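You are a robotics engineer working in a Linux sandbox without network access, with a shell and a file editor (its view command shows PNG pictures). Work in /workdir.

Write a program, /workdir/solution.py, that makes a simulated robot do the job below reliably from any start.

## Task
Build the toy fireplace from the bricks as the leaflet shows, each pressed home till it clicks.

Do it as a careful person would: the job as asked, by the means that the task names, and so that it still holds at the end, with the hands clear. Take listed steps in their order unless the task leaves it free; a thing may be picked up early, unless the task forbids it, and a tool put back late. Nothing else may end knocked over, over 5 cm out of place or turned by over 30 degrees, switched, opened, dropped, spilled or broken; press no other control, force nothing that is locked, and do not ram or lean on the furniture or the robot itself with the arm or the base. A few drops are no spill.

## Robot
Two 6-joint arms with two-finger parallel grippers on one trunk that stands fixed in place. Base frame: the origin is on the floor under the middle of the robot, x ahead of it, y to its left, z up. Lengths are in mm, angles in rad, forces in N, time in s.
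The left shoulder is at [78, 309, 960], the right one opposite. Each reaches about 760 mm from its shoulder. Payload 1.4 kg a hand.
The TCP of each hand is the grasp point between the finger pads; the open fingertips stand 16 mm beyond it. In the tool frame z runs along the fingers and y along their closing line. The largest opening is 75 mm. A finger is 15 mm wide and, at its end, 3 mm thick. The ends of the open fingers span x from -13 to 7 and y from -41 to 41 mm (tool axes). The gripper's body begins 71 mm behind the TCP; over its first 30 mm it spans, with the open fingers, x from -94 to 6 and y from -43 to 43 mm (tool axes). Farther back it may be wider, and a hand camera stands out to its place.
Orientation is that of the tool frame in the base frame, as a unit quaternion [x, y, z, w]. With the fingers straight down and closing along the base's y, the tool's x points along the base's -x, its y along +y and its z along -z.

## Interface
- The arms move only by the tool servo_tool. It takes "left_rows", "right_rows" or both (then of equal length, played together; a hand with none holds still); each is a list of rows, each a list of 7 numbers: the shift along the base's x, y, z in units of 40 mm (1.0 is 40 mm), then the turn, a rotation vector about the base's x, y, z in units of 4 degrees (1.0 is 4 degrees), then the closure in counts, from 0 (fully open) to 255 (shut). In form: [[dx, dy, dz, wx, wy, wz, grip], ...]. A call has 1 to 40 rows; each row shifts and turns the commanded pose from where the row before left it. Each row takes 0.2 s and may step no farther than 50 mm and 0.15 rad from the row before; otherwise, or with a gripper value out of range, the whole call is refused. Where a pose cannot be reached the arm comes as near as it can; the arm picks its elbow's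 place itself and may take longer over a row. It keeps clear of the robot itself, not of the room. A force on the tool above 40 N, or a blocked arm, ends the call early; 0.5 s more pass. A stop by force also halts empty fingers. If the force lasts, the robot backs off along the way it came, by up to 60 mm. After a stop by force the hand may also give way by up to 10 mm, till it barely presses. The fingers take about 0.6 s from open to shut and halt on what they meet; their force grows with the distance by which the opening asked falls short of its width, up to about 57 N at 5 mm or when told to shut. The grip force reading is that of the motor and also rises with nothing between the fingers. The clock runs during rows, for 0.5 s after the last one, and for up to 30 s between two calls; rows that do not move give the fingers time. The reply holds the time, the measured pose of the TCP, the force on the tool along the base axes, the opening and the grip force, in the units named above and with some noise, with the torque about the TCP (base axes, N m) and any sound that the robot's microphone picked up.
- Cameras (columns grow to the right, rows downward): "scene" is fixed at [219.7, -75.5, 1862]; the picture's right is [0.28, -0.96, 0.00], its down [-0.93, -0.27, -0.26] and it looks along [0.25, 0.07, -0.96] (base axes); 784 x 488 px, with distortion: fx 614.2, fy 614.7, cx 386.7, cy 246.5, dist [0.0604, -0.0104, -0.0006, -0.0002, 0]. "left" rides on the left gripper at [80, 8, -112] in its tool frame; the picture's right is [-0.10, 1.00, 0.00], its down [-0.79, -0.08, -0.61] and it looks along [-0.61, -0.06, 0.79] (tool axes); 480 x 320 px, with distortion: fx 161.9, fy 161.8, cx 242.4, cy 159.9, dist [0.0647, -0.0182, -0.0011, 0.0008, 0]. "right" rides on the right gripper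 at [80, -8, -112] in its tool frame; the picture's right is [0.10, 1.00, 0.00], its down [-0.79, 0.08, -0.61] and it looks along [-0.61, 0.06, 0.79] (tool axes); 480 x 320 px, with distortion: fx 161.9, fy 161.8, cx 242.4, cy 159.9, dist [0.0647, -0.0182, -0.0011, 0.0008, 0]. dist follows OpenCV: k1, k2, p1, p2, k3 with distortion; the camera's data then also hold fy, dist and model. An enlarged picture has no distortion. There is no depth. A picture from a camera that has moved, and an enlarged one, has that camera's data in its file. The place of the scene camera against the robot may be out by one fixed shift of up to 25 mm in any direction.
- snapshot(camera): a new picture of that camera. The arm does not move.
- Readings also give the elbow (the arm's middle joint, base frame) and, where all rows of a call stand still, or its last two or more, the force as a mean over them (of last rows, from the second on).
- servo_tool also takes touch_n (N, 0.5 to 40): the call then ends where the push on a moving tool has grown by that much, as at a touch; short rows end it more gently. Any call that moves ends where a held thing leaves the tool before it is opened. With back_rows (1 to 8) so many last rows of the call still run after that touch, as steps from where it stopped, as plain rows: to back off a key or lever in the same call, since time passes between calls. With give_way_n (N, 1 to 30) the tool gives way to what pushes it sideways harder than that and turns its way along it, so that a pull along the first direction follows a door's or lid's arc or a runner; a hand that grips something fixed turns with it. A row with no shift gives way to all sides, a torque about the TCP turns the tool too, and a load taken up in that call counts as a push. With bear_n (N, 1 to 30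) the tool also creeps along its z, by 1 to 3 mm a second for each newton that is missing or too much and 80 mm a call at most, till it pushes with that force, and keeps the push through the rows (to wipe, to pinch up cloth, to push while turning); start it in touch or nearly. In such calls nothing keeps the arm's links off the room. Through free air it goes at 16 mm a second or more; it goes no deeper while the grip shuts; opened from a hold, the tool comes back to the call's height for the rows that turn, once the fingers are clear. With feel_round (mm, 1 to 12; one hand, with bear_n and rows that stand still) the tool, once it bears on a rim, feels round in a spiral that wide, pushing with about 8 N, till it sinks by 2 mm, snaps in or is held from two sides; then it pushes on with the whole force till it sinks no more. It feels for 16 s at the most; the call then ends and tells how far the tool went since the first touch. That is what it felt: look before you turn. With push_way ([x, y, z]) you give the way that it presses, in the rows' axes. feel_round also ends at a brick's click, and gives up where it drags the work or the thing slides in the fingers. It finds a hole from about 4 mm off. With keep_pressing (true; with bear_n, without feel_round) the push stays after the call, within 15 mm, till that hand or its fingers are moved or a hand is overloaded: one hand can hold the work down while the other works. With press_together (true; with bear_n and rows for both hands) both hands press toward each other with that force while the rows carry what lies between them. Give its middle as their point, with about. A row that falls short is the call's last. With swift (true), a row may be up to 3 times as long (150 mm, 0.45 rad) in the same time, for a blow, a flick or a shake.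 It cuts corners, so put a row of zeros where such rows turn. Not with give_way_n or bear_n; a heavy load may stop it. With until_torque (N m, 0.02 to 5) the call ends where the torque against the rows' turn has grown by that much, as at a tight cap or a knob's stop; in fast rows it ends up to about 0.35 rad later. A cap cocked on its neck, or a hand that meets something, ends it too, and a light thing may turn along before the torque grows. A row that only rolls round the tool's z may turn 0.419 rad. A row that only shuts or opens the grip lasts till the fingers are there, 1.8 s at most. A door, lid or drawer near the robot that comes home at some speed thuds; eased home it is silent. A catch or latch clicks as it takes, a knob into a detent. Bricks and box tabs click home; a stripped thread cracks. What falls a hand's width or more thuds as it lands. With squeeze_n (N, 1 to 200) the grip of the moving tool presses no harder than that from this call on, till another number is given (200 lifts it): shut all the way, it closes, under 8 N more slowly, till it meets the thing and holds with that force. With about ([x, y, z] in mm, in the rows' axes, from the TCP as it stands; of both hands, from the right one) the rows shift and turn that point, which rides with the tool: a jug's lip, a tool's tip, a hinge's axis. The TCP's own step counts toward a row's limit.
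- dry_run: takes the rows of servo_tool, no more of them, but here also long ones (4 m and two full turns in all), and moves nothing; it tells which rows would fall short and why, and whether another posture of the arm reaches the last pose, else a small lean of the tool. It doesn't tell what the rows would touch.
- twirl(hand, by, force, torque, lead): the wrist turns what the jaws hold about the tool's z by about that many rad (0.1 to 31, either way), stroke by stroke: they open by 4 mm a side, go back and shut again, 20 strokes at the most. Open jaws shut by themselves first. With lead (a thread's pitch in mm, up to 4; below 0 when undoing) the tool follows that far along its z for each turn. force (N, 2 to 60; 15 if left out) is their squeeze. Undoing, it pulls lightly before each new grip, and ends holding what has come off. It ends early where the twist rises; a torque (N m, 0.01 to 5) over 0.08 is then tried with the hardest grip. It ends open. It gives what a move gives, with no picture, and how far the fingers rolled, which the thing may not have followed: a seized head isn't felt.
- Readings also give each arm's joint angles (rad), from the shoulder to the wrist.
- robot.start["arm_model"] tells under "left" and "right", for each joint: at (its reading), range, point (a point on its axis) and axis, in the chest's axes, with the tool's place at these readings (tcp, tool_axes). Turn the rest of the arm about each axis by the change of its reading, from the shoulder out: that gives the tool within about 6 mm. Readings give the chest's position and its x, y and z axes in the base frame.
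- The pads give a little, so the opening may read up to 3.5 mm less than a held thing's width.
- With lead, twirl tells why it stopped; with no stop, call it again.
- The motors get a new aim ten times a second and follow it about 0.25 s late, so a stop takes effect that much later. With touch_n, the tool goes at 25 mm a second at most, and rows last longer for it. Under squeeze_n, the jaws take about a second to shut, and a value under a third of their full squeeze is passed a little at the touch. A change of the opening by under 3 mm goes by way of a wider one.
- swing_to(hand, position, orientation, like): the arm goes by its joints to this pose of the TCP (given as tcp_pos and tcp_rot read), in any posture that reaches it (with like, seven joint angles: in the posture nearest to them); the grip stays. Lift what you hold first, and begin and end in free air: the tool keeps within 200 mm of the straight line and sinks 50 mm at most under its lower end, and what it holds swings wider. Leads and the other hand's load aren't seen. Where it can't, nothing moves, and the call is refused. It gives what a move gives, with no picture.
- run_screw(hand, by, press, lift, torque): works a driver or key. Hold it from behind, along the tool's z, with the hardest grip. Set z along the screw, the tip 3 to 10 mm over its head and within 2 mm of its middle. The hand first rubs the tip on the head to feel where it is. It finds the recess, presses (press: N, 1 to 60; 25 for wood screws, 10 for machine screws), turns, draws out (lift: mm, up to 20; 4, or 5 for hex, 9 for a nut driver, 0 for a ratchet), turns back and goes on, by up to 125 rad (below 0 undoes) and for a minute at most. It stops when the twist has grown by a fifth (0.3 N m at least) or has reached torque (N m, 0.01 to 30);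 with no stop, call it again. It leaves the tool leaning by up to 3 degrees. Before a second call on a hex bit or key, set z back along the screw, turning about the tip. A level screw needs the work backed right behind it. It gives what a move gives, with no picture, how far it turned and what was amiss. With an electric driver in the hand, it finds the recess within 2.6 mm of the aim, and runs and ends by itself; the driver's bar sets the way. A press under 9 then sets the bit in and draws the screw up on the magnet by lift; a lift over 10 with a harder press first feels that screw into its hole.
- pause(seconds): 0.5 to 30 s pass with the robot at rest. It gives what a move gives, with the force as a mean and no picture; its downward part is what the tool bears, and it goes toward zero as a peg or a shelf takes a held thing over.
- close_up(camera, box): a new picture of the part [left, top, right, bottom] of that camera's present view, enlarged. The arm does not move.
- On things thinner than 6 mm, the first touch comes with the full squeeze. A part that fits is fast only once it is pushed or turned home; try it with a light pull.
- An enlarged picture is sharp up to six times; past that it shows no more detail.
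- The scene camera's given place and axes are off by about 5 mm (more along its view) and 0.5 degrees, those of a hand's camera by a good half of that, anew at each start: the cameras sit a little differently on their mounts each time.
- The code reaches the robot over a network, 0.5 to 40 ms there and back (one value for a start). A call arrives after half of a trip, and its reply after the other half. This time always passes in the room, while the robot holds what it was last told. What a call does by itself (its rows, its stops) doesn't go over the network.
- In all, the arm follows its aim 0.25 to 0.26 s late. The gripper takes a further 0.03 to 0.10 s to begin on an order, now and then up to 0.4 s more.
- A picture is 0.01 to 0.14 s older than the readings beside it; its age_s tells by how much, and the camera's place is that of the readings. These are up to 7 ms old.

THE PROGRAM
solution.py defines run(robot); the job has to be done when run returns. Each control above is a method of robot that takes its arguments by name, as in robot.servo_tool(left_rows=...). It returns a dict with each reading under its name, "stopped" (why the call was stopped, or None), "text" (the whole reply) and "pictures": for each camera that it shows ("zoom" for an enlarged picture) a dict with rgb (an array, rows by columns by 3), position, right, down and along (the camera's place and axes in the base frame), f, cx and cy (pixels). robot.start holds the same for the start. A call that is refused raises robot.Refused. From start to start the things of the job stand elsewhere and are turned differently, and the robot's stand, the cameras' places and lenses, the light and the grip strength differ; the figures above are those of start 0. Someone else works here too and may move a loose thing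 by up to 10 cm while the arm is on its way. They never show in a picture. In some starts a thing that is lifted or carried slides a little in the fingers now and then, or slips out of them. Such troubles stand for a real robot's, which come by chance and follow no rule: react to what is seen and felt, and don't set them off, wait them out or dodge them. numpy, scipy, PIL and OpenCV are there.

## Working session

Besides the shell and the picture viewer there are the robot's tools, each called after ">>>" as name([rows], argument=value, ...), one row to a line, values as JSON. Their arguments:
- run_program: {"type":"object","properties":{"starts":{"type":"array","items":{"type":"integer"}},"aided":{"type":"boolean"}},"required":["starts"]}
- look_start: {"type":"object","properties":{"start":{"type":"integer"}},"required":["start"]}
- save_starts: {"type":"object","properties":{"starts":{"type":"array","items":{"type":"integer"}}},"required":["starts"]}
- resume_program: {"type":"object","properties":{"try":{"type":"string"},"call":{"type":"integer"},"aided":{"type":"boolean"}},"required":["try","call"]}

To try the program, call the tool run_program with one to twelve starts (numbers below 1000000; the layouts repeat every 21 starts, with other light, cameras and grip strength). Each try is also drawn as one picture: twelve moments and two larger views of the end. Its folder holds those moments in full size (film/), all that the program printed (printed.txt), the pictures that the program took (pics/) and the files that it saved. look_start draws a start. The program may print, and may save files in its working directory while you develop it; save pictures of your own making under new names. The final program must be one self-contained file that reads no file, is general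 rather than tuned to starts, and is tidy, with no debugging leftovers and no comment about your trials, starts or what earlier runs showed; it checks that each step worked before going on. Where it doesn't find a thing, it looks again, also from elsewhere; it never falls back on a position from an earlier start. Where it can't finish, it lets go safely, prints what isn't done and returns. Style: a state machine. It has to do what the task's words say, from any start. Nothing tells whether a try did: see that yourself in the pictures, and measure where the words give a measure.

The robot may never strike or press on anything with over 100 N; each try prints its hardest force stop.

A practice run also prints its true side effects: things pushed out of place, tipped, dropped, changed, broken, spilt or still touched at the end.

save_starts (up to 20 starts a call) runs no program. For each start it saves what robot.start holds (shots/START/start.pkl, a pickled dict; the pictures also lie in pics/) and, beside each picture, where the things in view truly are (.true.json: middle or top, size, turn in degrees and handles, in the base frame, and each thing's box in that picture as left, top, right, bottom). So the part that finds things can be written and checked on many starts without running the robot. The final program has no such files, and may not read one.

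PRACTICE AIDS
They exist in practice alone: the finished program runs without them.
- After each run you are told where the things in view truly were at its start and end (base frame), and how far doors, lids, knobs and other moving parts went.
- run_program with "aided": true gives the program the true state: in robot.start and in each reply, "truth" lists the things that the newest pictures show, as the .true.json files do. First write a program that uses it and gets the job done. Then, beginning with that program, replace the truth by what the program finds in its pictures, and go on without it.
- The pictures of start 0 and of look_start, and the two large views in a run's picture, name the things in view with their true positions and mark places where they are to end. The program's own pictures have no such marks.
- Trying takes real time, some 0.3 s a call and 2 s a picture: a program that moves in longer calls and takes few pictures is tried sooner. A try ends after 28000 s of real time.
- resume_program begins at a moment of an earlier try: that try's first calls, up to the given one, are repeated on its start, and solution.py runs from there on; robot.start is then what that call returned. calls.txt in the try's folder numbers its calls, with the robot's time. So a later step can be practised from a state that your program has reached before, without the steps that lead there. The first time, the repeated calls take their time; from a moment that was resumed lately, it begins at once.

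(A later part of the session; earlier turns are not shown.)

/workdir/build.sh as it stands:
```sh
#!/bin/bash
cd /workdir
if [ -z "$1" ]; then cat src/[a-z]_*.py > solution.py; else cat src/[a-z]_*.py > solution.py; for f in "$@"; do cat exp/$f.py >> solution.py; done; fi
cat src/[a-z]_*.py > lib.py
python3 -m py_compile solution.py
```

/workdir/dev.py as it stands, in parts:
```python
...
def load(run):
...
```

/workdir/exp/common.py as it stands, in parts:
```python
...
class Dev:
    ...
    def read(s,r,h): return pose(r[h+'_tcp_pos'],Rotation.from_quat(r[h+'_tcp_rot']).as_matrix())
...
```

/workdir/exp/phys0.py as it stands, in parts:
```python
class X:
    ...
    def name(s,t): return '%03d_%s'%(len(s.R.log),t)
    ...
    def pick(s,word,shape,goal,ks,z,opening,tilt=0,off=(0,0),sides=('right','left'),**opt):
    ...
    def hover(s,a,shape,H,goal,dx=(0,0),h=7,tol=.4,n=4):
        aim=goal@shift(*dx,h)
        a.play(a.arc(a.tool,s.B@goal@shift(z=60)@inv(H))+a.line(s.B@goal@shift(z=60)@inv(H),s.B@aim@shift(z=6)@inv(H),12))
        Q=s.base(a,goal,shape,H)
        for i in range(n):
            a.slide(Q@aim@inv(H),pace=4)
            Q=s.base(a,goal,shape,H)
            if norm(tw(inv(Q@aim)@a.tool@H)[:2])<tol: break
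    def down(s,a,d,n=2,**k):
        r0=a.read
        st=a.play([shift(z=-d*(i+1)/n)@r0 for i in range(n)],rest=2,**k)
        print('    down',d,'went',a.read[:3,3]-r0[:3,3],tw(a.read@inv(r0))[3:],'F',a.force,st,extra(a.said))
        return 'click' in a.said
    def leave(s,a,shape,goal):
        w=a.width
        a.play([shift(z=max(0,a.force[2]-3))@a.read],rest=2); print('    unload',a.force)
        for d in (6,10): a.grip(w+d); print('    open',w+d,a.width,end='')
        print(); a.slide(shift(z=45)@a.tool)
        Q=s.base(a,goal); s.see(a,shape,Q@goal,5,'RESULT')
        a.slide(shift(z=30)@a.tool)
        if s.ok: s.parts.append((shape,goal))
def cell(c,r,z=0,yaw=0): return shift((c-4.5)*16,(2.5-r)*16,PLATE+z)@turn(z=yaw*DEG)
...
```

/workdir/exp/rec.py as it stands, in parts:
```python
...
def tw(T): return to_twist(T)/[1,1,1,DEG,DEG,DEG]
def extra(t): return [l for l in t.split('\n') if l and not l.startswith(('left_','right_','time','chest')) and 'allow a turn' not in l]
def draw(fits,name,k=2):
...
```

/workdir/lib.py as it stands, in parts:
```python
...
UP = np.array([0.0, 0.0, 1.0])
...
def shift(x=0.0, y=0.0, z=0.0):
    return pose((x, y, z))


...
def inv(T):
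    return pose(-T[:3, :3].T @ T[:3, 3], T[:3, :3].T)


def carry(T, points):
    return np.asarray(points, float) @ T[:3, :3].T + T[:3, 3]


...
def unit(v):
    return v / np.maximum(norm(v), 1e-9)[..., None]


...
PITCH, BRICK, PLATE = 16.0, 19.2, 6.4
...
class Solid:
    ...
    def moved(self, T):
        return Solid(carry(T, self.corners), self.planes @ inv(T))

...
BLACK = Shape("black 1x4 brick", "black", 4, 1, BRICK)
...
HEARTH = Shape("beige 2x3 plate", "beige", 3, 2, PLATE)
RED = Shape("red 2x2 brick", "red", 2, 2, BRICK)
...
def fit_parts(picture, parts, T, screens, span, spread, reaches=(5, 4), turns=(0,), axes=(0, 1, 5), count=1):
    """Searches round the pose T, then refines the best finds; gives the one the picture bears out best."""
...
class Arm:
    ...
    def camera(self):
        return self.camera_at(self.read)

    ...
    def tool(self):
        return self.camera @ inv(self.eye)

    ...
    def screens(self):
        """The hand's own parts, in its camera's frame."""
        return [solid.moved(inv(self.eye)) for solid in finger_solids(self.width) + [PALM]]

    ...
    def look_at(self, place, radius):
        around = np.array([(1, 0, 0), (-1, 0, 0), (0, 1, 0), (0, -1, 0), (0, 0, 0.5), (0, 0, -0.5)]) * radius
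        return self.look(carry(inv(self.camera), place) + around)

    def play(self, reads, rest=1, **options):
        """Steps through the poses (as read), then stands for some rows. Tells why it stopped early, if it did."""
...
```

```bash
cd /workdir && cat src/d_arm.py exp/rec.py exp/phys0.py exp/phys1.py dev.py sub.py mont.py show.sh
```

```text
# ---------------------------------------------------------------- one arm

WIDEST, TIP = 75.0, 16.0


def slab(*levels):
    return Solid([(x, y, z) for z, xs, ys in levels for x in xs for y in ys])


FINGER = (slab((TIP, (6.5, -7), (0, 3)), (-10, (6.5, -32), (0, 8))),
          slab((-10, (6.5, -32), (0, 8)), (-32, (6.5, -53), (0, 22)), (-68, (6.5, -88), (0, 25))))
PALM = slab((-66, (9, -95), (-62, 62)), (-101, (9, -95), (-62, 62)))
WRIST = slab((-101, (-9, -79), (-35, 35)), (-135, (20, -115), (-68, 68)), (-270, (20, -115), (-68, 68)))
BOOM = slab((-98, (62, 108), (-28, 28)), (-145, (-10, 108), (-28, 28)))


def finger_solids(width):
    mirror = np.diag([1.0, -1, 1, 1])
    return [part.moved(side @ shift(y=width / 2)) for side in (np.eye(4), mirror) for part in FINGER]


class Trouble(Exception):
    """A step did not work; the message says what was seen."""


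class Arm:
    """One arm with its camera. Its poses are true ones, corrected for the errors of its readings."""

    # How large each error may be: the arm's seat, the joints' zeros, their sag, and the camera's mount.
    LIKELY = np.r_[[3] * 3, [0.3 * DEG] * 3, [1.5 * DEG] * 6, [0.7 * DEG] * 2, [2 * DEG] * 2, [3] * 3, [0.4 * DEG] * 3]

    def __init__(self, robot, side):
        self.robot, self.side = robot, side
        start = robot.start
        self.chain = Chain(start["arm_model"][side], pose(start["chest position"], np.array(start["chest axes"]).T))
        first = start["pictures"][side]
        self.view, self.bulge = Picture(first), np.array(first.get("dist", [0, 0]))[:2]
        self.mount = inv(self.chain.tool) @ self.view.read
        self.mount[:3, 3] = 80, np.sign(self.mount[1, 3]) * 8, -111.5
        self.bias = (self.view.read @ inv(self.mount) - self.chain.tool)[:3, 3]
        self.eye = self.mount.copy()
        self.errors = np.zeros(len(self.LIKELY))
        self.opening = WIDEST
        self.note(start)

    def note(self, reply):
        axes = Rotation.from_quat(reply[self.side + "_tcp_rot"]).as_matrix()
        self.read = pose(reply[self.side + "_tcp_pos"] + self.bias, axes)
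        self.width = reply[self.side + "_width"]
        self.force = np.array(reply[self.side + "_contact_force"])
        self.said = reply["text"]

    def camera_at(self, read, errors=None):
        e = self.errors if errors is None else errors
        q = self.chain.joints(read)
        _, points, axes = self.chain.forward(q)
        levers = dot(axes, np.cross(carry(read, (-44, 0, -100)) - points, -UP)) / 300
        bent = self.chain.forward(q + e[6:12] + np.r_[0, e[12:16], 0] * levers)[0]
        seat = shift(*self.chain.foot, self.chain.shoulder[1])
        return seat @ from_twist(e[:6]) @ inv(seat) @ bent @ self.mount @ from_twist(e[16:])

    @property
    def camera(self):
        return self.camera_at(self.read)

    @property
    def tool(self):
        return self.camera @ inv(self.eye)

    def reading_for(self, tool):
        read = tool
        for _ in range(4):
            if self.chain.room(read)[0] < -0.03:
                break
            read = read @ inv(self.camera_at(read) @ inv(self.eye)) @ tool
        return read

    def room(self, tool):
        return self.chain.room(self.reading_for(tool))[0]

    def screens(self):
        """The hand's own parts, in its camera's frame."""
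        return [solid.moved(inv(self.eye)) for solid in finger_solids(self.width) + [PALM]]

    def look(self, points, least=40):
        """An enlarged picture that takes in the points (camera frame) as far as the view does."""
        flat = points[:, :2] / np.maximum(points[:, 2:], 0.4 * norm(points)[:, None])
        r2 = np.minimum(dot(flat, flat), 2.5)[:, None]
        pixels = self.view.centre + self.view.f * flat * (1 + self.bulge[0] * r2 + self.bulge[1] * r2 ** 2)
        low, high = np.clip([pixels.min(0), pixels.max(0)], 0, self.view.size)
        half = self.view.size * np.clip(((high - low) / self.view.size).max() / 2, least / self.view.size[0], 0.5)
        middle = np.clip((low + high) / 2, half, self.view.size - half)
        reply = self.robot.close_up(camera=self.side, box=np.r_[middle - half, middle + half].round(1).tolist())
        picture = Picture(reply["pictures"]["zoom"])
        self.read = picture.read @ inv(self.mount)
        return picture

    def look_at(self, place, radius):
        around = np.array([(1, 0, 0), (-1, 0, 0), (0, 1, 0), (0, -1, 0), (0, 0, 0.5), (0, 0, -0.5)]) * radius
        return self.look(carry(inv(self.camera), place) + around)

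    def play(self, reads, rest=1, **options):
        """Steps through the poses (as read), then stands for some rows. Tells why it stopped early, if it did."""
        closure = float(np.clip(255 * (1 - self.opening / WIDEST), 0, 255))
        rows, before = [], self.read
        for read in reads:
            step = read[:3, 3] - before[:3, 3]
            spin = to_twist(read @ inv(before))[3:]
            count = int(max(norm(step) / 45, norm(spin) / 0.14)) + 1
            rows += [np.r_[step / 40 / count, spin / (4 * DEG) / count, closure].tolist()] * count
            before = read
        rows += [[0.0] * 6 + [closure]] * rest
        said = ""
        for first in range(0, len(rows), 40):
            reply = self.robot.servo_tool(**{self.side + "_rows": rows[first:first + 40]}, **options)
            self.note(reply)
            self.said = said = said + reply["text"] + "\n"
            if reply["stopped"] or "out of reach" in reply["text"]:
                return reply["stopped"] or "out of reach"
        return None

    def line(self, start, end, pace=30):
        """Poses as read along the straight way between two true poses."""
        a, b = self.reading_for(start), self.reading_for(end)
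        step, spin = b[:3, 3] - a[:3, 3], to_twist(b @ inv(a))[3:]
        count = int(max(norm(step) / pace, norm(spin) / 0.1)) + 1
        return [pose(a[:3, 3] + step * t, (turn(*(spin * t)) @ a)[:3, :3]) for t in np.arange(1, count + 1) / count]

    def arc(self, start, end):
        """Poses as read along an even turn of all joints, lifted where the hand would dip below both ends."""
        a, b = self.reading_for(start), self.reading_for(end)
        qa, qb = self.chain.joints(a), self.chain.joints(b)
        count = int(max(norm(b[:3, 3] - a[:3, 3]) / 26, np.abs(qb - qa).max() / 0.09)) + 2
        way = []
        for t in (1 - np.cos(np.arange(1, count + 1) / count * np.pi)) / 2:
            read = self.chain.forward(qa + (qb - qa) * t)[0]
            lifted = shift(z=max(0, min(a[2, 3], b[2, 3]) - read[2, 3])) @ read
            way.append(lifted if self.chain.room(lifted)[0] > 0 else read)
        return way

    def slide(self, *ends, pace=30, **options):
        poses = (self.tool,) + ends
        return self.play([read for a, b in zip(poses, ends) for read in self.line(a, b, pace)], **options)

    def grip(self, opening, **options):
        self.opening = opening
        return self.play([], rest=3, **options)


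def calibrate(sights, base):
    """Fits each arm's errors and the base plate's pose to sights of it: (arm, reading, pose in the camera)."""
    arms = list(dict.fromkeys(arm for arm, _, _ in sights))
    size = len(Arm.LIKELY)
    scale = np.array([1.2, 1.2, 1.5, 7 / DEG, 7 / DEG, 7 / DEG])
    level = lambda v: shift(*base[:3, 3] + v[:3]) @ turn(z=yaw_of(base) + v[3] * DEG)

    def misfit(sight, own, common):
        arm, read, seen = sight
        return to_twist(inv(level(common)) @ arm.camera_at(read, own * Arm.LIKELY) @ seen) * scale

    x = np.zeros(size * len(arms) + 4)
    for round_ in range(4):
        tie = np.r_[np.ones(len(x) - 4), np.zeros(4)]
        A, b = np.diag(tie), -tie * x
        for sight in sights:
            used = np.r_[arms.index(sight[0]) * size + np.arange(size), len(x) - 4 + np.arange(4)]
            off = misfit(sight, *np.split(x[used], [size]))
            J = np.array([misfit(sight, *np.split(x[used] + d, [size])) - off for d in 0.01 * np.eye(size + 4)]).T * 100
            weight = 1 / (1 + dot(off, off) / 25) if round_ > 1 else 1
            A[np.ix_(used, used)] += weight * J.T @ J
            b[used] -= weight * J.T @ off
        x += np.linalg.solve(A, b)
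    for k, arm in enumerate(arms):
        arm.errors = x[k * size:(k + 1) * size] * Arm.LIKELY
    return level(x[-4:])



import pickle, time
class Rec:
    def __init__(s, robot):
        s._r=robot; s.start=robot.start; s.Refused=robot.Refused; s.log=[]
    def __getattr__(s,name):
        def f(**k):
            r=getattr(s._r,name)(**k)
            q=dict(r)
            if q.get('pictures'):
                q['pictures']={c:dict(p,rgb=None) for c,p in q['pictures'].items()}
            s.log.append((name,k,q))
            return r
        return f
    def save(s): pickle.dump((s.start,s.log),open('log.pkl','wb'))
np.set_printoptions(precision=2,suppress=True,linewidth=170)
def tw(T): return to_twist(T)/[1,1,1,DEG,DEG,DEG]
def extra(t): return [l for l in t.split('\n') if l and not l.startswith(('left_','right_','time','chest')) and 'allow a turn' not in l]
def draw(fits,name,k=2):
    pic=fits[0].outline.picture
    im=cv2.resize(pic.rgb[:,:,::-1],None,fx=k,fy=k,interpolation=cv2.INTER_CUBIC)
    for f in fits:
        if not len(f.outline): continue
        _,px,_=f.outline.drawn(f.T)
        for p,v in zip(px,f.support):
            q=((p+.5)*k-.5).round().astype(int)
            if 0<=q[0]<im.shape[1]-1 and 0<=q[1]<im.shape[0]-1: im[q[1]:q[1]+2,q[0]:q[0]+2]=(255,255,0) if v>.3 else (255,0,255)
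    if name: cv2.imwrite(name+'.jpg',im)
    return im
class X:
    def __init__(s,robot,sides=('left','right')):
        s.R=R=Rec(robot); s.A={h:Arm(R,h) for h in ('left','right')}
        tr=robot.start['truth']; s.tr=tr[1:]
        t=tr[0]; s.B=shift(*t['centre'][:2],740)@turn(z=t['yaw']*DEG); B0=s.B
        for a in s.A.values(): a.opening=46; s.park(a)
        S=[]
        for h in sides:
            a=s.A[h]; eyes=[]
            rng=np.random.default_rng(0); pl=s.B[:3,3]; az=np.arctan2(*(pl[:2]-a.chain.foot)[::-1])
            for roll in (-1.5,-.9,-.3,.3,.9,1.5):
                for _ in range(5000):
                    T=shift(*(pl+[rng.uniform(-200,60),rng.uniform(-200,200),rng.uniform(80,200)]))@turn(z=az)@turn(x=rng.uniform(-.2,.2),y=rng.uniform(-.6,.1))@turn(z=roll)@FINGERS_DOWN
                    c=carry(inv(T@a.mount),pl)
                    if a.chain.room(T)[0]>.1 and abs(c[0]/c[2])<.6 and -.55<c[1]/c[2]<-.35 and T[0,3]>280 and c[2]>220: break
                else: continue
                a.play(a.arc(a.tool,T))
                p=a.look_at(pl,125); T=find_base(p,a.camera,740,a.screens())
                if T is not None: S.append((a,a.read,nearest_twin(T,inv(a.camera)@s.B,np.pi)))
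                if len(eyes)<3:
                    e=find_fingers(a.look(carry(inv(a.mount),[(6,0,8)])),a.mount,a.width)
                    if e is not None: eyes.append(e)
            a.eye=a.mount@from_twist(np.median([to_twist(inv(a.mount)@e) for e in eyes],0))
            s.park(a)
        s.B=calibrate(S,s.B)
        print(len(S),tw(s.B),np.std([tw(inv(s.B)@a.camera_at(r)@T) for a,r,T in S],0))
        s.W=s.B@inv(B0); s.parts=[(BASE,np.eye(4))]; s.n=0
    def park(s,a):
        sg=np.sign(a.chain.foot[1]); a.play(a.arc(a.tool,shift(280,sg*430,930)@turn(z=sg*.5)@FINGERS_DOWN))
    def name(s,t): return '%03d_%s'%(len(s.R.log),t)
    def see(s,a,shape,P,span,tag,turns=(0,)):
        p=a.look_at(carry(P,[0,0,shape.height/2]),shape.radius+4+span)
        f=fit_parts(p,[(shape,np.eye(4))],inv(a.camera)@P,a.screens(),span,(5,5,3,.01,.01,.2),turns=turns,count=2)
        draw([f],s.name(tag)); Q=a.camera@f.T; s.q=f.quality
        print('   ',tag,'q %.2f'%f.quality,tw(inv(P)@Q),'z %.2f'%(Q[2,3]-s.B[2,3]))
        return Q
    def held(s,a,shape,H,tag='held'):
        p=a.look_at(carry(a.tool@H,[0,0,shape.height/2]),shape.radius+5)
        f=fit_parts(p,[(shape,np.eye(4))],inv(a.eye)@H,a.screens(),3,(3,3,3,.05,.05,.05))
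        draw([f],s.name(tag)); Q=a.eye@f.T
        print('   ',tag,'q %.2f'%f.quality,tw(inv(H)@Q),'w',a.width,'in tool',tw(Q)[:3],'y-axis',Q[1,:3]/DEG)
        return Q
    def base(s,a,goal,shape=None,H=None,tag='base'):
        p=a.look_at(carry(s.B,goal[:3,3]*.5),75)
        sc=a.screens()+([x.moved(inv(a.eye)@H) for x in shape.solids] if shape else [])
        f=fit_parts(p,s.parts,inv(a.camera)@s.B,sc,6,(5,5,5,.03,.03,.05))
        draw([f],s.name(tag)); Q=a.camera@f.T
        if H is not None: print('   ',tag,'q %.2f'%f.quality,'moved',tw(inv(s.B)@Q),'piece rel goal',tw(inv(Q@goal)@a.tool@H),a.force)
        if a.force[2]<8: s.B=levelled(Q,s.B[2,3])
        return Q
    def pick(s,word,shape,goal,ks,z,opening,tilt=0,off=(0,0),sides=('right','left'),**opt):
        best=None
        for t in s.tr:
            if word not in t['name']: continue
            P=s.W@shift(*t['centre'][:2],740)@turn(z=t['yaw']*DEG)
            for h in sides:
                a=s.A[h]
                for k in ks:
                    G=shift(*off,z)@turn(z=k*np.pi/2)@turn(y=-tilt*DEG)@FINGERS_DOWN@shift(z=-TIP)
                    for y in np.arange(0,6.2,shape.period):
                        r=min(a.room(P@turn(z=y)@G),a.room(s.B@goal@G),a.room(P@turn(z=y)@shift(z=70)@G),a.room(s.B@goal@shift(z=60)@G))
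                        if best is None or r>best[0]: best=r,t,a,G,P@turn(z=y),k
        if best is None or best[0]<.02: print('no way',word); return None
        r,t,a,G,P,k=best; s.tr.remove(t)
        print(word,a.side,'room %.2f'%r,'k',k,'z',z,'tilt',tilt,'call',len(s.R.log))
        for o in s.A.values():
            if o is not a and abs(o.tool[1,3])<400: s.park(o)
        a.opening=opening
        a.play(a.arc(a.tool,P@shift(z=50)@G))
        P=levelled(s.see(a,shape,P,10,'hover',np.arange(-3,4)*.04))
        if s.q<.5: return None
        a.slide(P@shift(z=shape.height+7-z)@G)
        P=levelled(s.see(a,shape,P,4,'low'))
        a.slide(P@G,pace=8)
        P=levelled(s.see(a,shape,P,3,'down')); print('    err',tw(inv(P@G)@a.tool))
        a.slide(P@G); P=levelled(s.see(a,shape,P,2,'down')); print('    err',tw(inv(P@G)@a.tool))
        a.grip(0,**opt)
        a.slide(P@shift(z=70)@G); print('   ',extra(a.said))
        return a,s.held(a,shape,inv(G))
    def hover(s,a,shape,H,goal,dx=(0,0),h=7,tol=.4,n=4):
        aim=goal@shift(*dx,h)
        a.play(a.arc(a.tool,s.B@goal@shift(z=60)@inv(H))+a.line(s.B@goal@shift(z=60)@inv(H),s.B@aim@shift(z=6)@inv(H),12))
        Q=s.base(a,goal,shape,H)
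        for i in range(n):
            a.slide(Q@aim@inv(H),pace=4)
            Q=s.base(a,goal,shape,H)
            if norm(tw(inv(Q@aim)@a.tool@H)[:2])<tol: break
    def down(s,a,d,n=2,**k):
        r0=a.read
        st=a.play([shift(z=-d*(i+1)/n)@r0 for i in range(n)],rest=2,**k)
        print('    down',d,'went',a.read[:3,3]-r0[:3,3],tw(a.read@inv(r0))[3:],'F',a.force,st,extra(a.said))
        return 'click' in a.said
    def leave(s,a,shape,goal):
        w=a.width
        a.play([shift(z=max(0,a.force[2]-3))@a.read],rest=2); print('    unload',a.force)
        for d in (6,10): a.grip(w+d); print('    open',w+d,a.width,end='')
        print(); a.slide(shift(z=45)@a.tool)
        Q=s.base(a,goal); s.see(a,shape,Q@goal,5,'RESULT')
        a.slide(shift(z=30)@a.tool)
        if s.ok: s.parts.append((shape,goal))
def cell(c,r,z=0,yaw=0): return shift((c-4.5)*16,(2.5-r)*16,PLATE+z)@turn(z=yaw*DEG)
def run(robot):
    x=X.__new__(X)
    try: x.__init__(robot); body(x)
    finally: x.R.save(); print(' '*1900+'.')
def body(x):
    for word,shape,goal,ks,z,op,dx in (('red',RED,cell(1.5,1.5),(0,1,2,3),8,46,(1,1)),('red',RED,cell(7.5,1.5),(0,1,2,3),8,46,(0,-2)),('black',BLACK,cell(4.5,5),(0,2),8,30,(0,0)),('beige',HEARTH,cell(4.5,2,0,90),(0,2),8,40,(-1,1)),('red',RED,cell(7.5,1.5,BRICK),(0,1,2,3),8,46,(-1,0))):
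        g=x.pick(word,shape,goal,ks,z,op,off=(8,0) if shape is HEARTH else (0,0))
        if not g: continue
        a,H=g
        x.hover(a,shape,H,goal,dx,h=6,n=2,tol=.6)
        r0=a.read; t0=x.R.log[-2][2]['time_s']
        st=a.play([],rest=2,bear_n=22,feel_round=3,push_way=[0,0,-1]); x.ok='heard: click' in a.said
        print('    FEEL',x.R.log[-1][2]['time_s']-t0,a.read[:3,3]-r0[:3,3],tw(a.read@inv(r0))[3:],a.force,st,extra(a.said))
        H=x.held(a,shape,H); x.base(a,goal,shape,H)
        x.leave(a,shape,goal)
import sys; sys.path.insert(0,'/workdir')
from lib import *
import lib
import pickle,time,types,json,glob,os
exec(open('/workdir/exp/rec.py').read())
def load(run):
    st,L=pickle.load(open(f'/workdir/runs/{run}/log.pkl','rb'))
    fs=sorted([f for f in glob.glob(f'/workdir/runs/{run}/pics/*.png') if not os.path.basename(f).startswith('000')],key=lambda f:int(os.path.basename(f).split('_')[0]))
    i=0
    for n,k,r in L:
        for c,p in (r.get('pictures') or {}).items():
            p['file']=fs[i] if i<len(fs) else None; i+=1
    if i!=len(fs): print('pictures',i,'files',len(fs))
    return st,L
def getpic(r):
    p=list(r['pictures'].values())[0]
    return Picture(dict(p,rgb=cv2.imread(p['file'])[:,:,::-1]))
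def sub(f,a,b,n=1):
    f='/workdir/'+f; s=open(f).read(); assert s.count(a)>=1,(f,a); assert n==0 or s.count(a)==n,(f,a,s.count(a)); open(f,'w').write(s.replace(a,b))
def between(f,a,b,new):
    f='/workdir/'+f; s=open(f).read(); i=s.index(a); j=s.index(b,i+1) if b else len(s); open(f,'w').write(s[:i]+new+s[j:])
import sys,cv2,numpy as np
cols=int(sys.argv[1]); w=int(sys.argv[2]); ims=[]
for f in sys.argv[3:]:
    im=cv2.resize(cv2.imread(f),(w,w*2//3),interpolation=cv2.INTER_AREA); cv2.putText(im,f.split('/')[-1][:-4],(3,14),0,.5,(0,255,255),1); ims.append(im)
while len(ims)%cols: ims.append(ims[0]*0)
cv2.imwrite('/workdir/tmp/a.png',np.vstack([np.hstack(ims[i:i+cols]) for i in range(0,len(ims),cols)]))
grep -h -v -e ' low q' -e ' down q' -e ' err ' "$@" | sed -e 's/  */ /g' -e 's/None \[\]//' -e 's/piece rel goal//' -e 's/\[ /[/g' | cut -c1-420
```

View /workdir/start0/pics/000_scene.png

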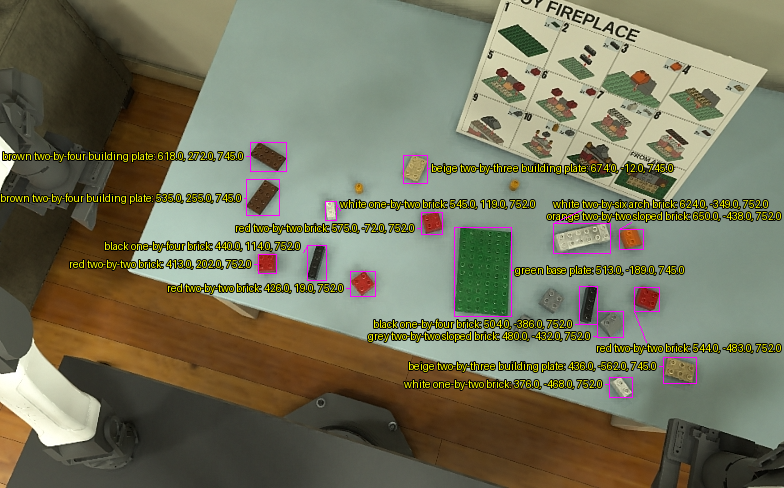

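```bash
cd /workdir && ls runs runs/009* | head -80; ls pics | head; ls tmp shots/0; cat shots/0/*.true.json | head -60; ls runs/003*/ runs/003*/pics runs/004*/pics
```

```text
runs:
002_start1
003_start0
004_start12
005_start13
005_start4
006_start0
006_start6
007_start4
008_start4
009_start8

runs/009_start8:
036_hover.jpg
038_low.jpg
040_down.jpg
042_down.jpg
045_held.jpg
047_base.jpg
049_base.jpg
051_base.jpg
053_held.jpg
054_base.jpg
059_base.jpg
060_RESULT.jpg
064_hover.jpg
066_low.jpg
068_down.jpg
070_down.jpg
073_held.jpg
075_base.jpg
077_base.jpg
079_base.jpg
081_held.jpg
082_base.jpg
087_base.jpg
088_RESULT.jpg
091_hover.jpg
093_low.jpg
095_down.jpg
097_down.jpg
100_held.jpg
102_base.jpg
104_base.jpg
106_base.jpg
108_held.jpg
109_base.jpg
114_base.jpg
115_RESULT.jpg
118_hover.jpg
120_low.jpg
122_down.jpg
124_down.jpg
127_held.jpg
129_base.jpg
131_base.jpg
133_held.jpg
134_base.jpg
139_base.jpg
140_RESULT.jpg
calls.txt
film
film.png
log.pkl
pics
printed.txt
solution.py
shots/0:
pics
start.pkl

tmp:
a.png
all0.png
all1.png
b.png
cal.pkl
cal1.py
cal2.py
fing.py
t1.py
t2.py
t3.py
runs/003_start0/:
calls.txt
film
film.png
out.pkl
pics
printed.txt
solution.py

runs/003_start0/pics:
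000_left.json
000_left.png
000_right.json
000_right.png
000_scene.json
000_scene.png
001_zoom.json
001_zoom.png
002_zoom.json
002_zoom.png
003_zoom.json
003_zoom.png
004_zoom.json
004_zoom.png
005_zoom.json
005_zoom.png
006_zoom.json
006_zoom.png
007_zoom.json
007_zoom.png
008_zoom.json
008_zoom.png
009_zoom.json
009_zoom.png
010_zoom.json
010_zoom.png

runs/004_start12/pics:
000_left.json
000_left.png
000_right.json
000_right.png
000_scene.json
000_scene.png
005_zoom.json
005_zoom.png
006_right.json
006_right.png
009_zoom.json
009_zoom.png
010_right.json
010_right.png
011_zoom.json
011_zoom.png
013_zoom.json
013_zoom.png
016_zoom.json
016_zoom.png
017_zoom.json
017_zoom.png
019_zoom.json
019_zoom.png
023_right.json
023_right.png
024_zoom.json
024_zoom.png
026_right.json
026_right.png
027_zoom.json
027_zoom.png
028_zoom.json
028_zoom.pngcat: 'shots/0/*.true.json': No such file or directory
```

```bash
cd /workdir && ./show.sh runs/009_start8/printed.txt; python3 mont.py 4 400 runs/009_start8/{036_hover,042_down,045_held,051_base,053_held,054_base,059_base,060_RESULT,100_held,106_base,127_held,131_base}.jpg
```

```text
12 [378.36 -16.87 738.72 0. 0. -89.7 ] [0.52 0.55 0.43 0.11 0.07 0.14]
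red left room 0.52 k 0 z 8 tilt 0 call 34
 hover q 0.87 [1.23 0.07 -1.63 0.35 -0.09 -1.09] z -1.63
 []
 held q 0.85 [0.66 0.04 0.47 0.42 0.13 0.43] w 30.7 in tool [-0.66 0.04 23.53] y-axis [0.43 57.29 -0.42]
 base q 0.90 moved [0.3 -1.27 -0.21 -0.28 0.05 -0.06]  [-0.95 2.98 13.11 0.47 -0.02 -0.03] [0.2 -0.5 1.6]
 base q 0.90 moved [1.25 -1.25 -0.33 -0.31 0.08 -0.19]  [-0.45 2.13 5.18 0.05 0.27 0.02] [-2.2 2.4 1.4]
 base q 0.89 moved [0.18 0.01 -0.01 -0.34 0.09 0.01]  [2.23 2.09 5.68 0.21 0.13 -0.04] [-2.8 4. -0.2]
 FEEL 17.39999999999999 [0.36 0.33 -3.47] [0.39 0.56 -0.65] [-2.3 2.9 9.7] None ['the left tool went since the first touch: [0.6, -0.1, -0.1]']
 held q 0.80 [-0.24 0.05 0.38 -0.03 -0.04 -0.06] w 30.7 in tool [-0.42 0.09 23.15] y-axis [0.38 57.29 -0.38]
 base q 0.89 moved [-1.22 0.36 -1.32 -0.43 0.09 0.09]  [2.03 1.75 4.18 -0.31 0.52 -0.8 ] [-2.3 2.9 9.7]
 unload [0.9 -1.3 0.8]
 open 36.7 36.5 open 40.7 40.5
 RESULT q 0.86 [3.07 2.09 4.08 -0.23 0.34 -0.11] z 10.89
red right room 0.59 k 2 z 8 tilt 0 call 61
 hover q 0.87 [-0.07 -2.27 0.45 -0.01 0. 0.1 ] z 0.45
 []
 held q 0.87 [0.17 -0.08 0.86 -0.02 0.04 -0.28] w 30.7 in tool [0.17 0.08 23.14] y-axis [0.28 -57.3 -0.02]
 base q 0.78 moved [-0.45 0.41 0.49 -0.2 -0.09 -0.02]  [-0.44 -1.67 12.31 0.47 0.12 0.01] [0. 0.1 2.2]
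 base q 0.80 moved [0.77 0.31 0.33 -0.24 -0.12 -0.11]  [-0.7 -1.35 6.14 0.06 -0.16 0.02] [-4. -2.2 0.5]
 base q 0.81 moved [0. -0.05 0.33 -0.24 -0.11 0.02]  [-0.7 -1.3 6.15 0.07 -0.17 -0. ] [-3. -1.4 0.5]
 FEEL 17.5 [-0.66 -1.68 -3.7 ] [-0.13 0.03 -0.03] [1.6 4.3 10.8] None ['the right tool went since the first touch: [0.4, -0.1, 0.0]']
 held q 0.81 [0.49 0.15 0.81 0.11 -0.04 0.15] w 30.7 in tool [0.66 -0.07 22.33] y-axis [0.13 -57.3 0.09]
 base q 0.80 moved [1.16 0.8 -1.01 -0.16 -0.01 -0.13]  [0.31 -2.2 4.46 0.25 -0.32 0.35] [1.6 4.3 10.8]
 unload [0. -0.1 0.2]
 open 36.7 36.6 open 40.7 40.6
 RESULT q 0.84 [1.05 -1.93 4.42 0.28 0.34 0.46] z 11.50
black right room 0.61 k 2 z 8 tilt 0 call 89
 hover q 0.87 [2.78 -0.49 0.89 0.52 0.02 -0.7 ] z 0.89
 []
 held q 0.80 [-0.51 -0.32 1.43 -0.44 -0. 0.29] w 14.7 in tool [-0.51 0.32 22.57] y-axis [-0.29 -57.29 -0.44]
 base q 0.68 moved [-0.23 -0.02 0.5 -0.21 -0.02 0.09]  [0.49 -1.38 13.78 0.08 0.04 -0.34] [-0.8 0.3 0.9]
 base q 0.68 moved [0.1 0.52 0.49 -0.21 0.02 -0.06]  [-0.69 0.13 6.45 0.08 0.06 0.22] [-0.1 -0.7 1.4]
 base q 0.68 moved [-0.04 0.03 0.46 -0.17 0.05 0. ]  [-0.64 0.09 6.51 0.03 0.02 0.22] [-1.4 0. 0.6]
 FEEL 6.800000000000011 [0.04 -1.27 -7.29] [-0.11 1.03 -0.34] [2.7 3.3 4.3] stopped in row 2 (right hand): it sank and bears again, or is held from two sides; the commanded pose is now the measured one ['the right tool went since the first touch: [0.2, -0.6, -2.8]', 'heard: click', 'stopped in row 2 (right hand): it sank and bears again, or is held from two sides; the commanded pose is now the measured one']
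 held q 0.78 [0.26 0.34 0.46 0.42 -0.03 0.02] w 14.7 in tool [-0.25 -0.02 22.11] y-axis [-0.31 -57.29 -0.02]
 base q 0.67 moved [1. 0.11 0.32 -0.14 -0.05 -0.21]  [-0.1 0. 0.15 -0.54 -0.06 0.13] [2.7 3.3 4.3]
 unload [-2. -2.3 2.2]
 open 20.7 20.3 open 24.7 24.5
 RESULT q 0.85 [-0.04 0.27 0.03 -0.26 -0.07 0.02] z 7.52
beige right room 0.45 k 0 z 8 tilt 0 call 116
 hover q 0.85 [-0.54 2.28 0.23 -0.18 0.23 -0.15] z 0.23
 []
 held q 0.77 [0.17 -0.03 0.99 0. -0.32 -0.04] w 30.3 in tool [7.83 -0.03 23.01] y-axis [-0.04 57.3 -0. ]
 base q 0.67 moved [-1.35 0.05 0.2 -0.4 -0.02 0.23]  [-0.35 -0.25 14.3 0.03 -0.52 -0.01] [0.4 0.4 0.7]
 base q 0.68 moved [0.82 0.47 0.1 -0.42 0.01 -0.07]  [-1.37 1.26 6.78 0.06 -0.17 -0.29] [-0.2 0.4 0. ]
 FEEL 17.80000000000001 [0.99 -2.11 -5.61] [0.21 1.13 -0.94] [-4.4 -3.7 11.1] None ['the right tool went since the first touch: [0.1, -0.5, -0.3]']
 held q 0.87 [-0.07 -0. 0.63 -0.49 -1.12 0.24] w 30.2 in tool [7.91 -0.03 22.38] y-axis [0.2 57.29 0.48]
 base q 0.68 moved [1.44 0.56 -1.83 -0.39 -0.3 -0.22]  [-1.38 1.01 4.11 0.05 -0.08 -0.73] [-4.4 -3.7 11.1]
 unload [-3.8 -3.6 1.8]
 open 36.2 36.4 open 40.2 40.2
 RESULT q 0.91 [1.3 0.62 4.07 0.01 -0.1 -0.21] z 11.05
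no way red
 .
```

View /workdir/tmp/a.png

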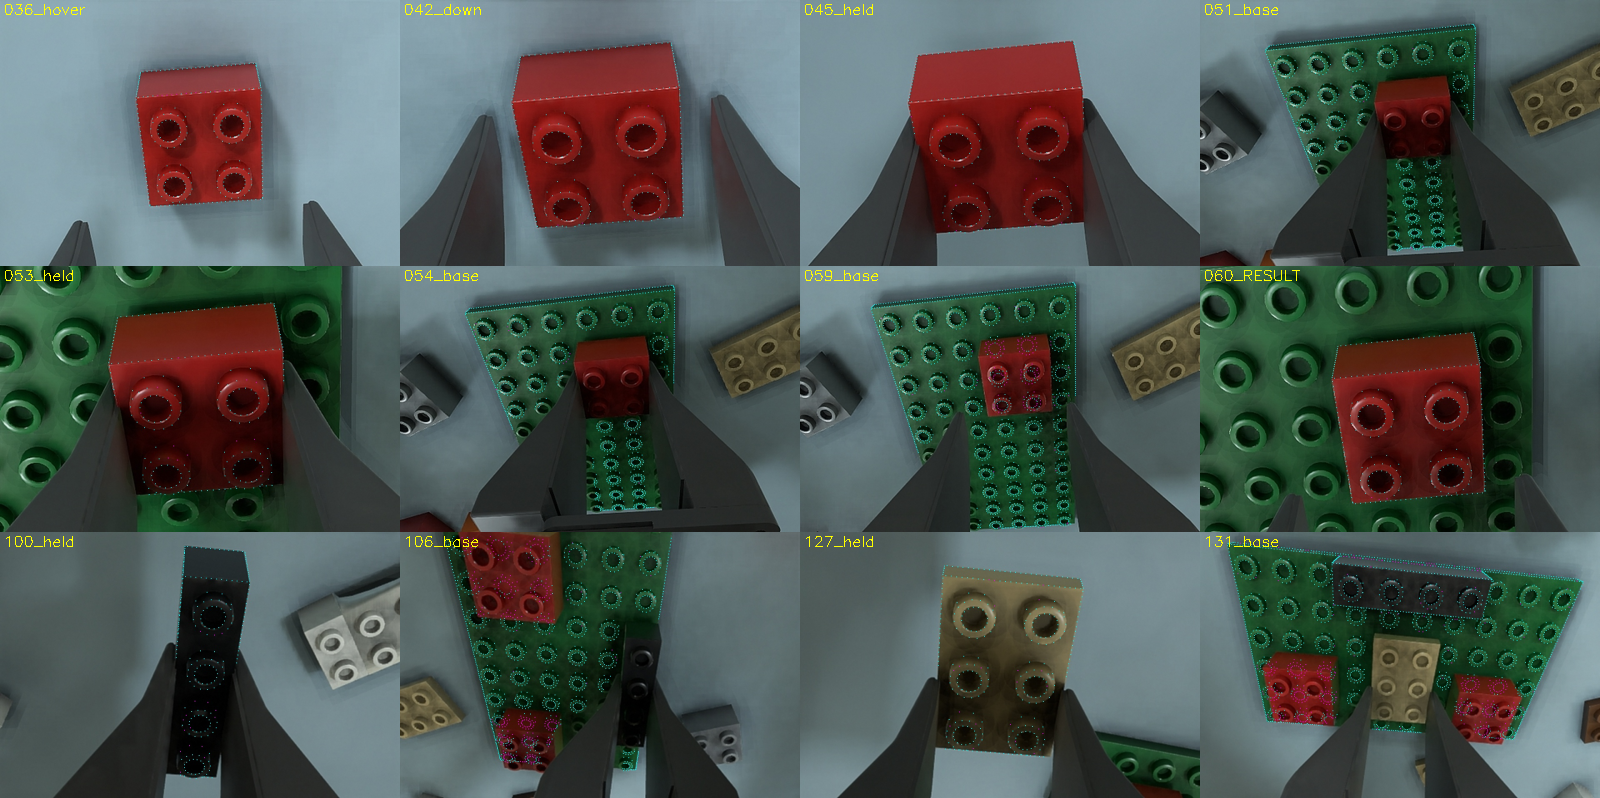

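```bash
cd /workdir && cat > exp/phys1.py <<'EOF'
def both(x,a,shape,H,goal,Q):
    p=a.look_at(carry(a.tool@H,[0,0,5]),max(shape.radius+18,48))
    f1=fit_parts(p,[(shape,np.eye(4))],inv(a.eye)@H,a.screens(),2,(3,3,3,.05,.05,.05))
    H=a.eye@f1.T
    sc=a.screens()+[s.moved(f1.T) for s in shape.solids]
    f2=fit_parts(p,x.parts,inv(a.camera)@Q,sc,4,(5,5,5,.03,.03,.05))
    draw([f1,f2],x.name('both'))
    e=tw(inv(f2.T@goal)@f1.T); Q2=a.camera@f2.T
    print('     q %.2f %.2f'%(f1.quality,f2.quality),'e',e,'plate',tw(inv(Q)@Q2)[[0,1,2,5]],'F',a.force)
    return H,Q2,e
def body(x):
    var=abs(x.B[1,3]+17)<10
    for word,shape,goal,ks,z,op,dx in (('red',RED,cell(1.5,1.5),(0,1,2,3),8,46,(1,1)),('red',RED,cell(7.5,1.5),(0,1,2,3),8,46,(0,-2)),('black',BLACK,cell(4.5,5),(0,2),8,30,(1.5,0)),('beige',HEARTH,cell(4.5,2,0,90),(0,2),8,40,(-1,1)),('red',RED,cell(7.5,1.5,BRICK),(0,1,2,3),8,46,(-2,0))):
        g=x.pick(word,shape,goal,ks,z,op,off=(8,0) if shape is HEARTH else (0,0))
        if not g: continue
        a,H=g
        x.hover(a,shape,H,goal,dx,h=6,n=1,tol=.6)
        r0=a.read; t0=x.R.log[-2][2]['time_s']; Q=x.B
        if var:
            st=a.play([],rest=2,bear_n=22,feel_round=10,push_way=[0,0,-1]); x.ok='heard: click' in a.said
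            print('    FEEL',x.R.log[-1][2]['time_s']-t0,a.read[:3,3]-r0[:3,3],tw(a.read@inv(r0))[3:],a.force,extra(a.said))
            both(x,a,shape,H,goal,Q)
        else:
            x.ok=False
            x.down(a,5)
            for i in range(7):
                H,Q,e=both(x,a,shape,H,goal,Q)
                if e[2]<3.3: break
                d=-(Q@goal)[:3,:2]@(e[:2]+unit(e[:2])*.5)-UP*(1.5 if a.force[2]<5 else 0)
                r0=a.read; a.play([shift(*d*.5)@r0,shift(*d)@r0],rest=2); print('    slide',d,a.read[:3,3]-r0[:3,3],extra(a.said))
            for i in range(6):
                if x.down(a,4): x.ok=True; break
                H,Q,e=both(x,a,shape,H,goal,Q)
        x.leave(a,shape,goal)
EOF
./build.sh rec phys0 phys1; python3 - <<'EOF'
import json,glob
for s in (4,8):
    f=glob.glob(f'/workdir/shots/{s}/pics/*scene.true.json')
    print(f, json.load(open(f[0]))[0] if f else None)
EOF
```

```text
Traceback (most recent call last):
  File "<stdin>", line 4, in <module>
KeyError: 0
```

>>> run_program(starts=[25,8], aided=true)

```text
start 25: the program ran to its end; ended at 300 s after 273 calls; force stops 0; side effects: none; picture: runs/010_start25/film.png
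truly, at the start (base frame, mm): green base plate middle [402.0, 6.0, 745.0], turned 176.0 degrees; black one-by-four brick middle [260.0, 360.0, 752.0], turned 132.0 degrees; black one-by-four brick middle [287.0, -416.0, 752.0], turned 55.0 degrees; orange two-by-two sloped brick middle [262.0, -335.0, 752.0], turned -6.0 degrees; beige two-by-three building plate middle [476.0, 154.0, 745.0], turned 92.0 degrees; beige two-by-three building plate middle [438.0, -117.0, 745.0], turned -73.0 degrees; red two-by-two brick middle [262.0, 171.0, 752.0], turned -134.0 degrees; red two-by-two brick middle [578.0, 263.0, 752.0], turned 104.0 degrees; red two-by-two brick middle [544.0, 363.0, 752.0], turned 102.0 degrees; red two-by-two brick middle [400.0, -246.0, 752.0], turned -154.0 degrees; white two-by-six arch brick middle [511.0, -244.0, 752.0], turned -171.0 degrees; white one-by-two brick middle [558.0, -74.0, 752.0], turned 167.0 degrees; white one-by-two brick middle [523.0, 220.0, 752.0], turned 51.0 degrees; brown two-by-four building plate middle [275.0, 432.0, 745.0], turned -11.0 degrees; brown two-by-four building plate middle [357.0, 225.0, 745.0], turned -61.0 degrees; grey two-by-two sloped brick middle [278.0, -68.0, 752.0], turned -97.0 degrees
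truly, at the end (base frame, mm): green base plate middle [397.0, 3.0, 745.0], turned 176.0 degrees; black one-by-four brick middle [400.0, 43.0, 759.0], turned 176.0 degrees; black one-by-four brick middle [287.0, -416.0, 752.0], turned 55.0 degrees; orange two-by-two sloped brick middle [262.0, -335.0, 752.0], turned -6.0 degrees; beige two-by-three building plate middle [476.0, 154.0, 745.0], turned 92.0 degrees; beige two-by-three building plate middle [397.0, -5.0, 752.0], turned -94.0 degrees; red two-by-two brick middle [444.0, -16.0, 759.0], turned -4.0 degrees; red two-by-two brick middle [578.0, 263.0, 752.0], turned 104.0 degrees; red two-by-two brick middle [341.0, -11.0, 781.0], turned -94.0 degrees; red two-by-two brick middle [348.0, -10.0, 758.0], turned 176.0 degrees; white two-by-six arch brick middle [511.0, -244.0, 752.0], turned -171.0 degrees; white one-by-two brick middle [558.0, -74.0, 752.0], turned 167.0 degrees; white one-by-two brick middle [523.0, 220.0, 752.0], turned 51.0 degrees; brown two-by-four building plate middle [275.0, 432.0, 745.0], turned -11.0 degrees; brown two-by-four building plate middle [357.0, 225.0, 745.0], turned -61.0 degrees; grey two-by-two sloped brick middle [278.0, -68.0, 752.0], turned -97.0 degrees
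n 4 went [-0.06  0.05 -1.11] [-0.    0.07  0.01] F [ 0.3  0.9 18.8] None []
     q 0.83 0.68 e [-0.74 -0.5   4.85 -1.24  2.48 -0.18] plate [ 0.32 -0.28 -0.73 -0.01] F [ 0.3  0.9 18.8]
    down 4 went [-0.32  0.5  -1.12] [ 0.11 -0.02 -0.02] F [ 1.5 -1.5 22.9] None []
     q 0.84 0.68 e [-0.69 -0.58  4.91 -1.32  2.62 -0.22] plate [ 0.48 -1.06 -1.38  0.01] F [ 1.5 -1.5 22.9]
    down 4 went [-0.37  0.83 -1.49] [0.03 0.02 0.  ] F [-0.7  0.5 26.9] None ['heard: click']
    unload [-0.5 -0.3 -1.9]
    open 36.7 36.8    open 40.7 40.8
    RESULT q 0.40 [ 4.71  1.85  3.31 -0.72  0.12 -0.64] z 30.82
                                                                                                                                                                                                                                                                                                                                                                                                                                                                                                                                                                                                                                                                                                                                                                                                                                                                                                                                                                                                                                                                                                                                                                                                                                                                                                                                                                                                                                                                                                                                                                                                                                                                                                                                                                                                                                                                          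                                                                                                  .

start 8: the program ran to its end; ended at 232 s after 131 calls; force stops 0; side effects: none; picture: runs/010_start8/film.png
truly, at the start (base frame, mm): green base plate middle [391.0, -15.0, 745.0], turned -90.0 degrees; black one-by-four brick middle [363.0, 436.0, 752.0], turned 23.0 degrees; black one-by-four brick middle [397.0, -333.0, 752.0], turned 27.0 degrees; orange two-by-two sloped brick middle [295.0, -110.0, 752.0], turned -78.0 degrees; beige two-by-three building plate middle [485.0, 27.0, 745.0], turned 25.0 degrees; beige two-by-three building plate middle [486.0, -153.0, 745.0], turned -83.0 degrees; red two-by-two brick middle [348.0, 254.0, 752.0], turned 29.0 degrees; red two-by-two brick middle [519.0, 261.0, 752.0], turned 8.0 degrees; red two-by-two brick middle [565.0, 341.0, 752.0], turned 68.0 degrees; red two-by-two brick middle [234.0, -114.0, 752.0], turned 107.0 degrees; white two-by-six arch brick middle [360.0, -251.0, 752.0], turned 152.0 degrees; white one-by-two brick middle [507.0, -387.0, 752.0], turned -102.0 degrees; white one-by-two brick middle [499.0, 130.0, 752.0], turned 159.0 degrees; brown two-by-four building plate middle [412.0, 136.0, 745.0], turned -68.0 degrees; brown two-by-four building plate middle [249.0, 159.0, 745.0], turned -48.0 degrees; grey two-by-two sloped brick middle [244.0, -294.0, 752.0], turned -84.0 degrees
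truly, at the end (base frame, mm): green base plate middle [381.0, -17.0, 745.0], turned -92.0 degrees; black one-by-four brick middle [363.0, 436.0, 752.0], turned 23.0 degrees; black one-by-four brick middle [321.0, -20.0, 748.0], turned 88.0 degrees; orange two-by-two sloped brick middle [295.0, -110.0, 752.0], turned -78.0 degrees; beige two-by-three building plate middle [485.0, 27.0, 745.0], turned 25.0 degrees; beige two-by-three building plate middle [381.0, -14.0, 756.0], turned 177.0 degrees; red two-by-two brick middle [395.0, 27.0, 762.0], turned -94.0 degrees; red two-by-two brick middle [519.0, 261.0, 752.0], turned 8.0 degrees; red two-by-two brick middle [565.0, 341.0, 752.0], turned 68.0 degrees; red two-by-two brick middle [392.0, -64.0, 762.0], turned -179.0 degrees; white two-by-six arch brick middle [360.0, -251.0, 752.0], turned 152.0 degrees; white one-by-two brick middle [507.0, -387.0, 752.0], turned -102.0 degrees; white one-by-two brick middle [499.0, 130.0, 752.0], turned 159.0 degrees; brown two-by-four building plate middle [412.0, 136.0, 745.0], turned -68.0 degrees; brown two-by-four building plate middle [249.0, 159.0, 745.0], turned -48.0 degrees; grey two-by-two sloped brick middle [244.0, -294.0, 752.0], turned -84.0 degrees
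    0.03  0.1 ] piece rel goal [-0.73  2.62 14.43 -0.21 -0.33  0.32] [-0.6 -1.2  1.1]
    base q 0.68 moved [ 1.19  1.22  0.43 -0.06  0.04 -0.24] piece rel goal [-2.81  2.44  5.97 -0.07 -0.01  0.08] [-0.2 -0.3  1.1]
    FEEL 17.5 [-3.83  1.85 -3.8 ] [ 0.24 -0.81  0.54] [-1.7 -3.7 10.5] ['the right tool went since the first touch: [-1.2, 0.4, 0.0]']
     q 0.88 0.61 e [-4.36  2.76  4.27  0.53  0.49  0.39] plate [-1.52 -4.86 -0.7   0.26] F [-1.7 -3.7 10.5]
    unload [-4.2 -2.9  1.7]
    open 30.3 30.2    open 34.3 34.2
    RESULT q 0.44 [-4.66  2.38 -2.2  -0.07  0.33 -0.64] z 5.18
no way red
                                                                                                                                                                                                                                                                                                                                                                                                                                                                                                                                                                                                                                                                                                                                                                                                                                                                                                                                                                                                                                                                                                                                                                                                                                                                                                                                                                                                                                                                                                                                                                                                                                                                                                                                                                                                                                                                          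                                                                                                  .
```

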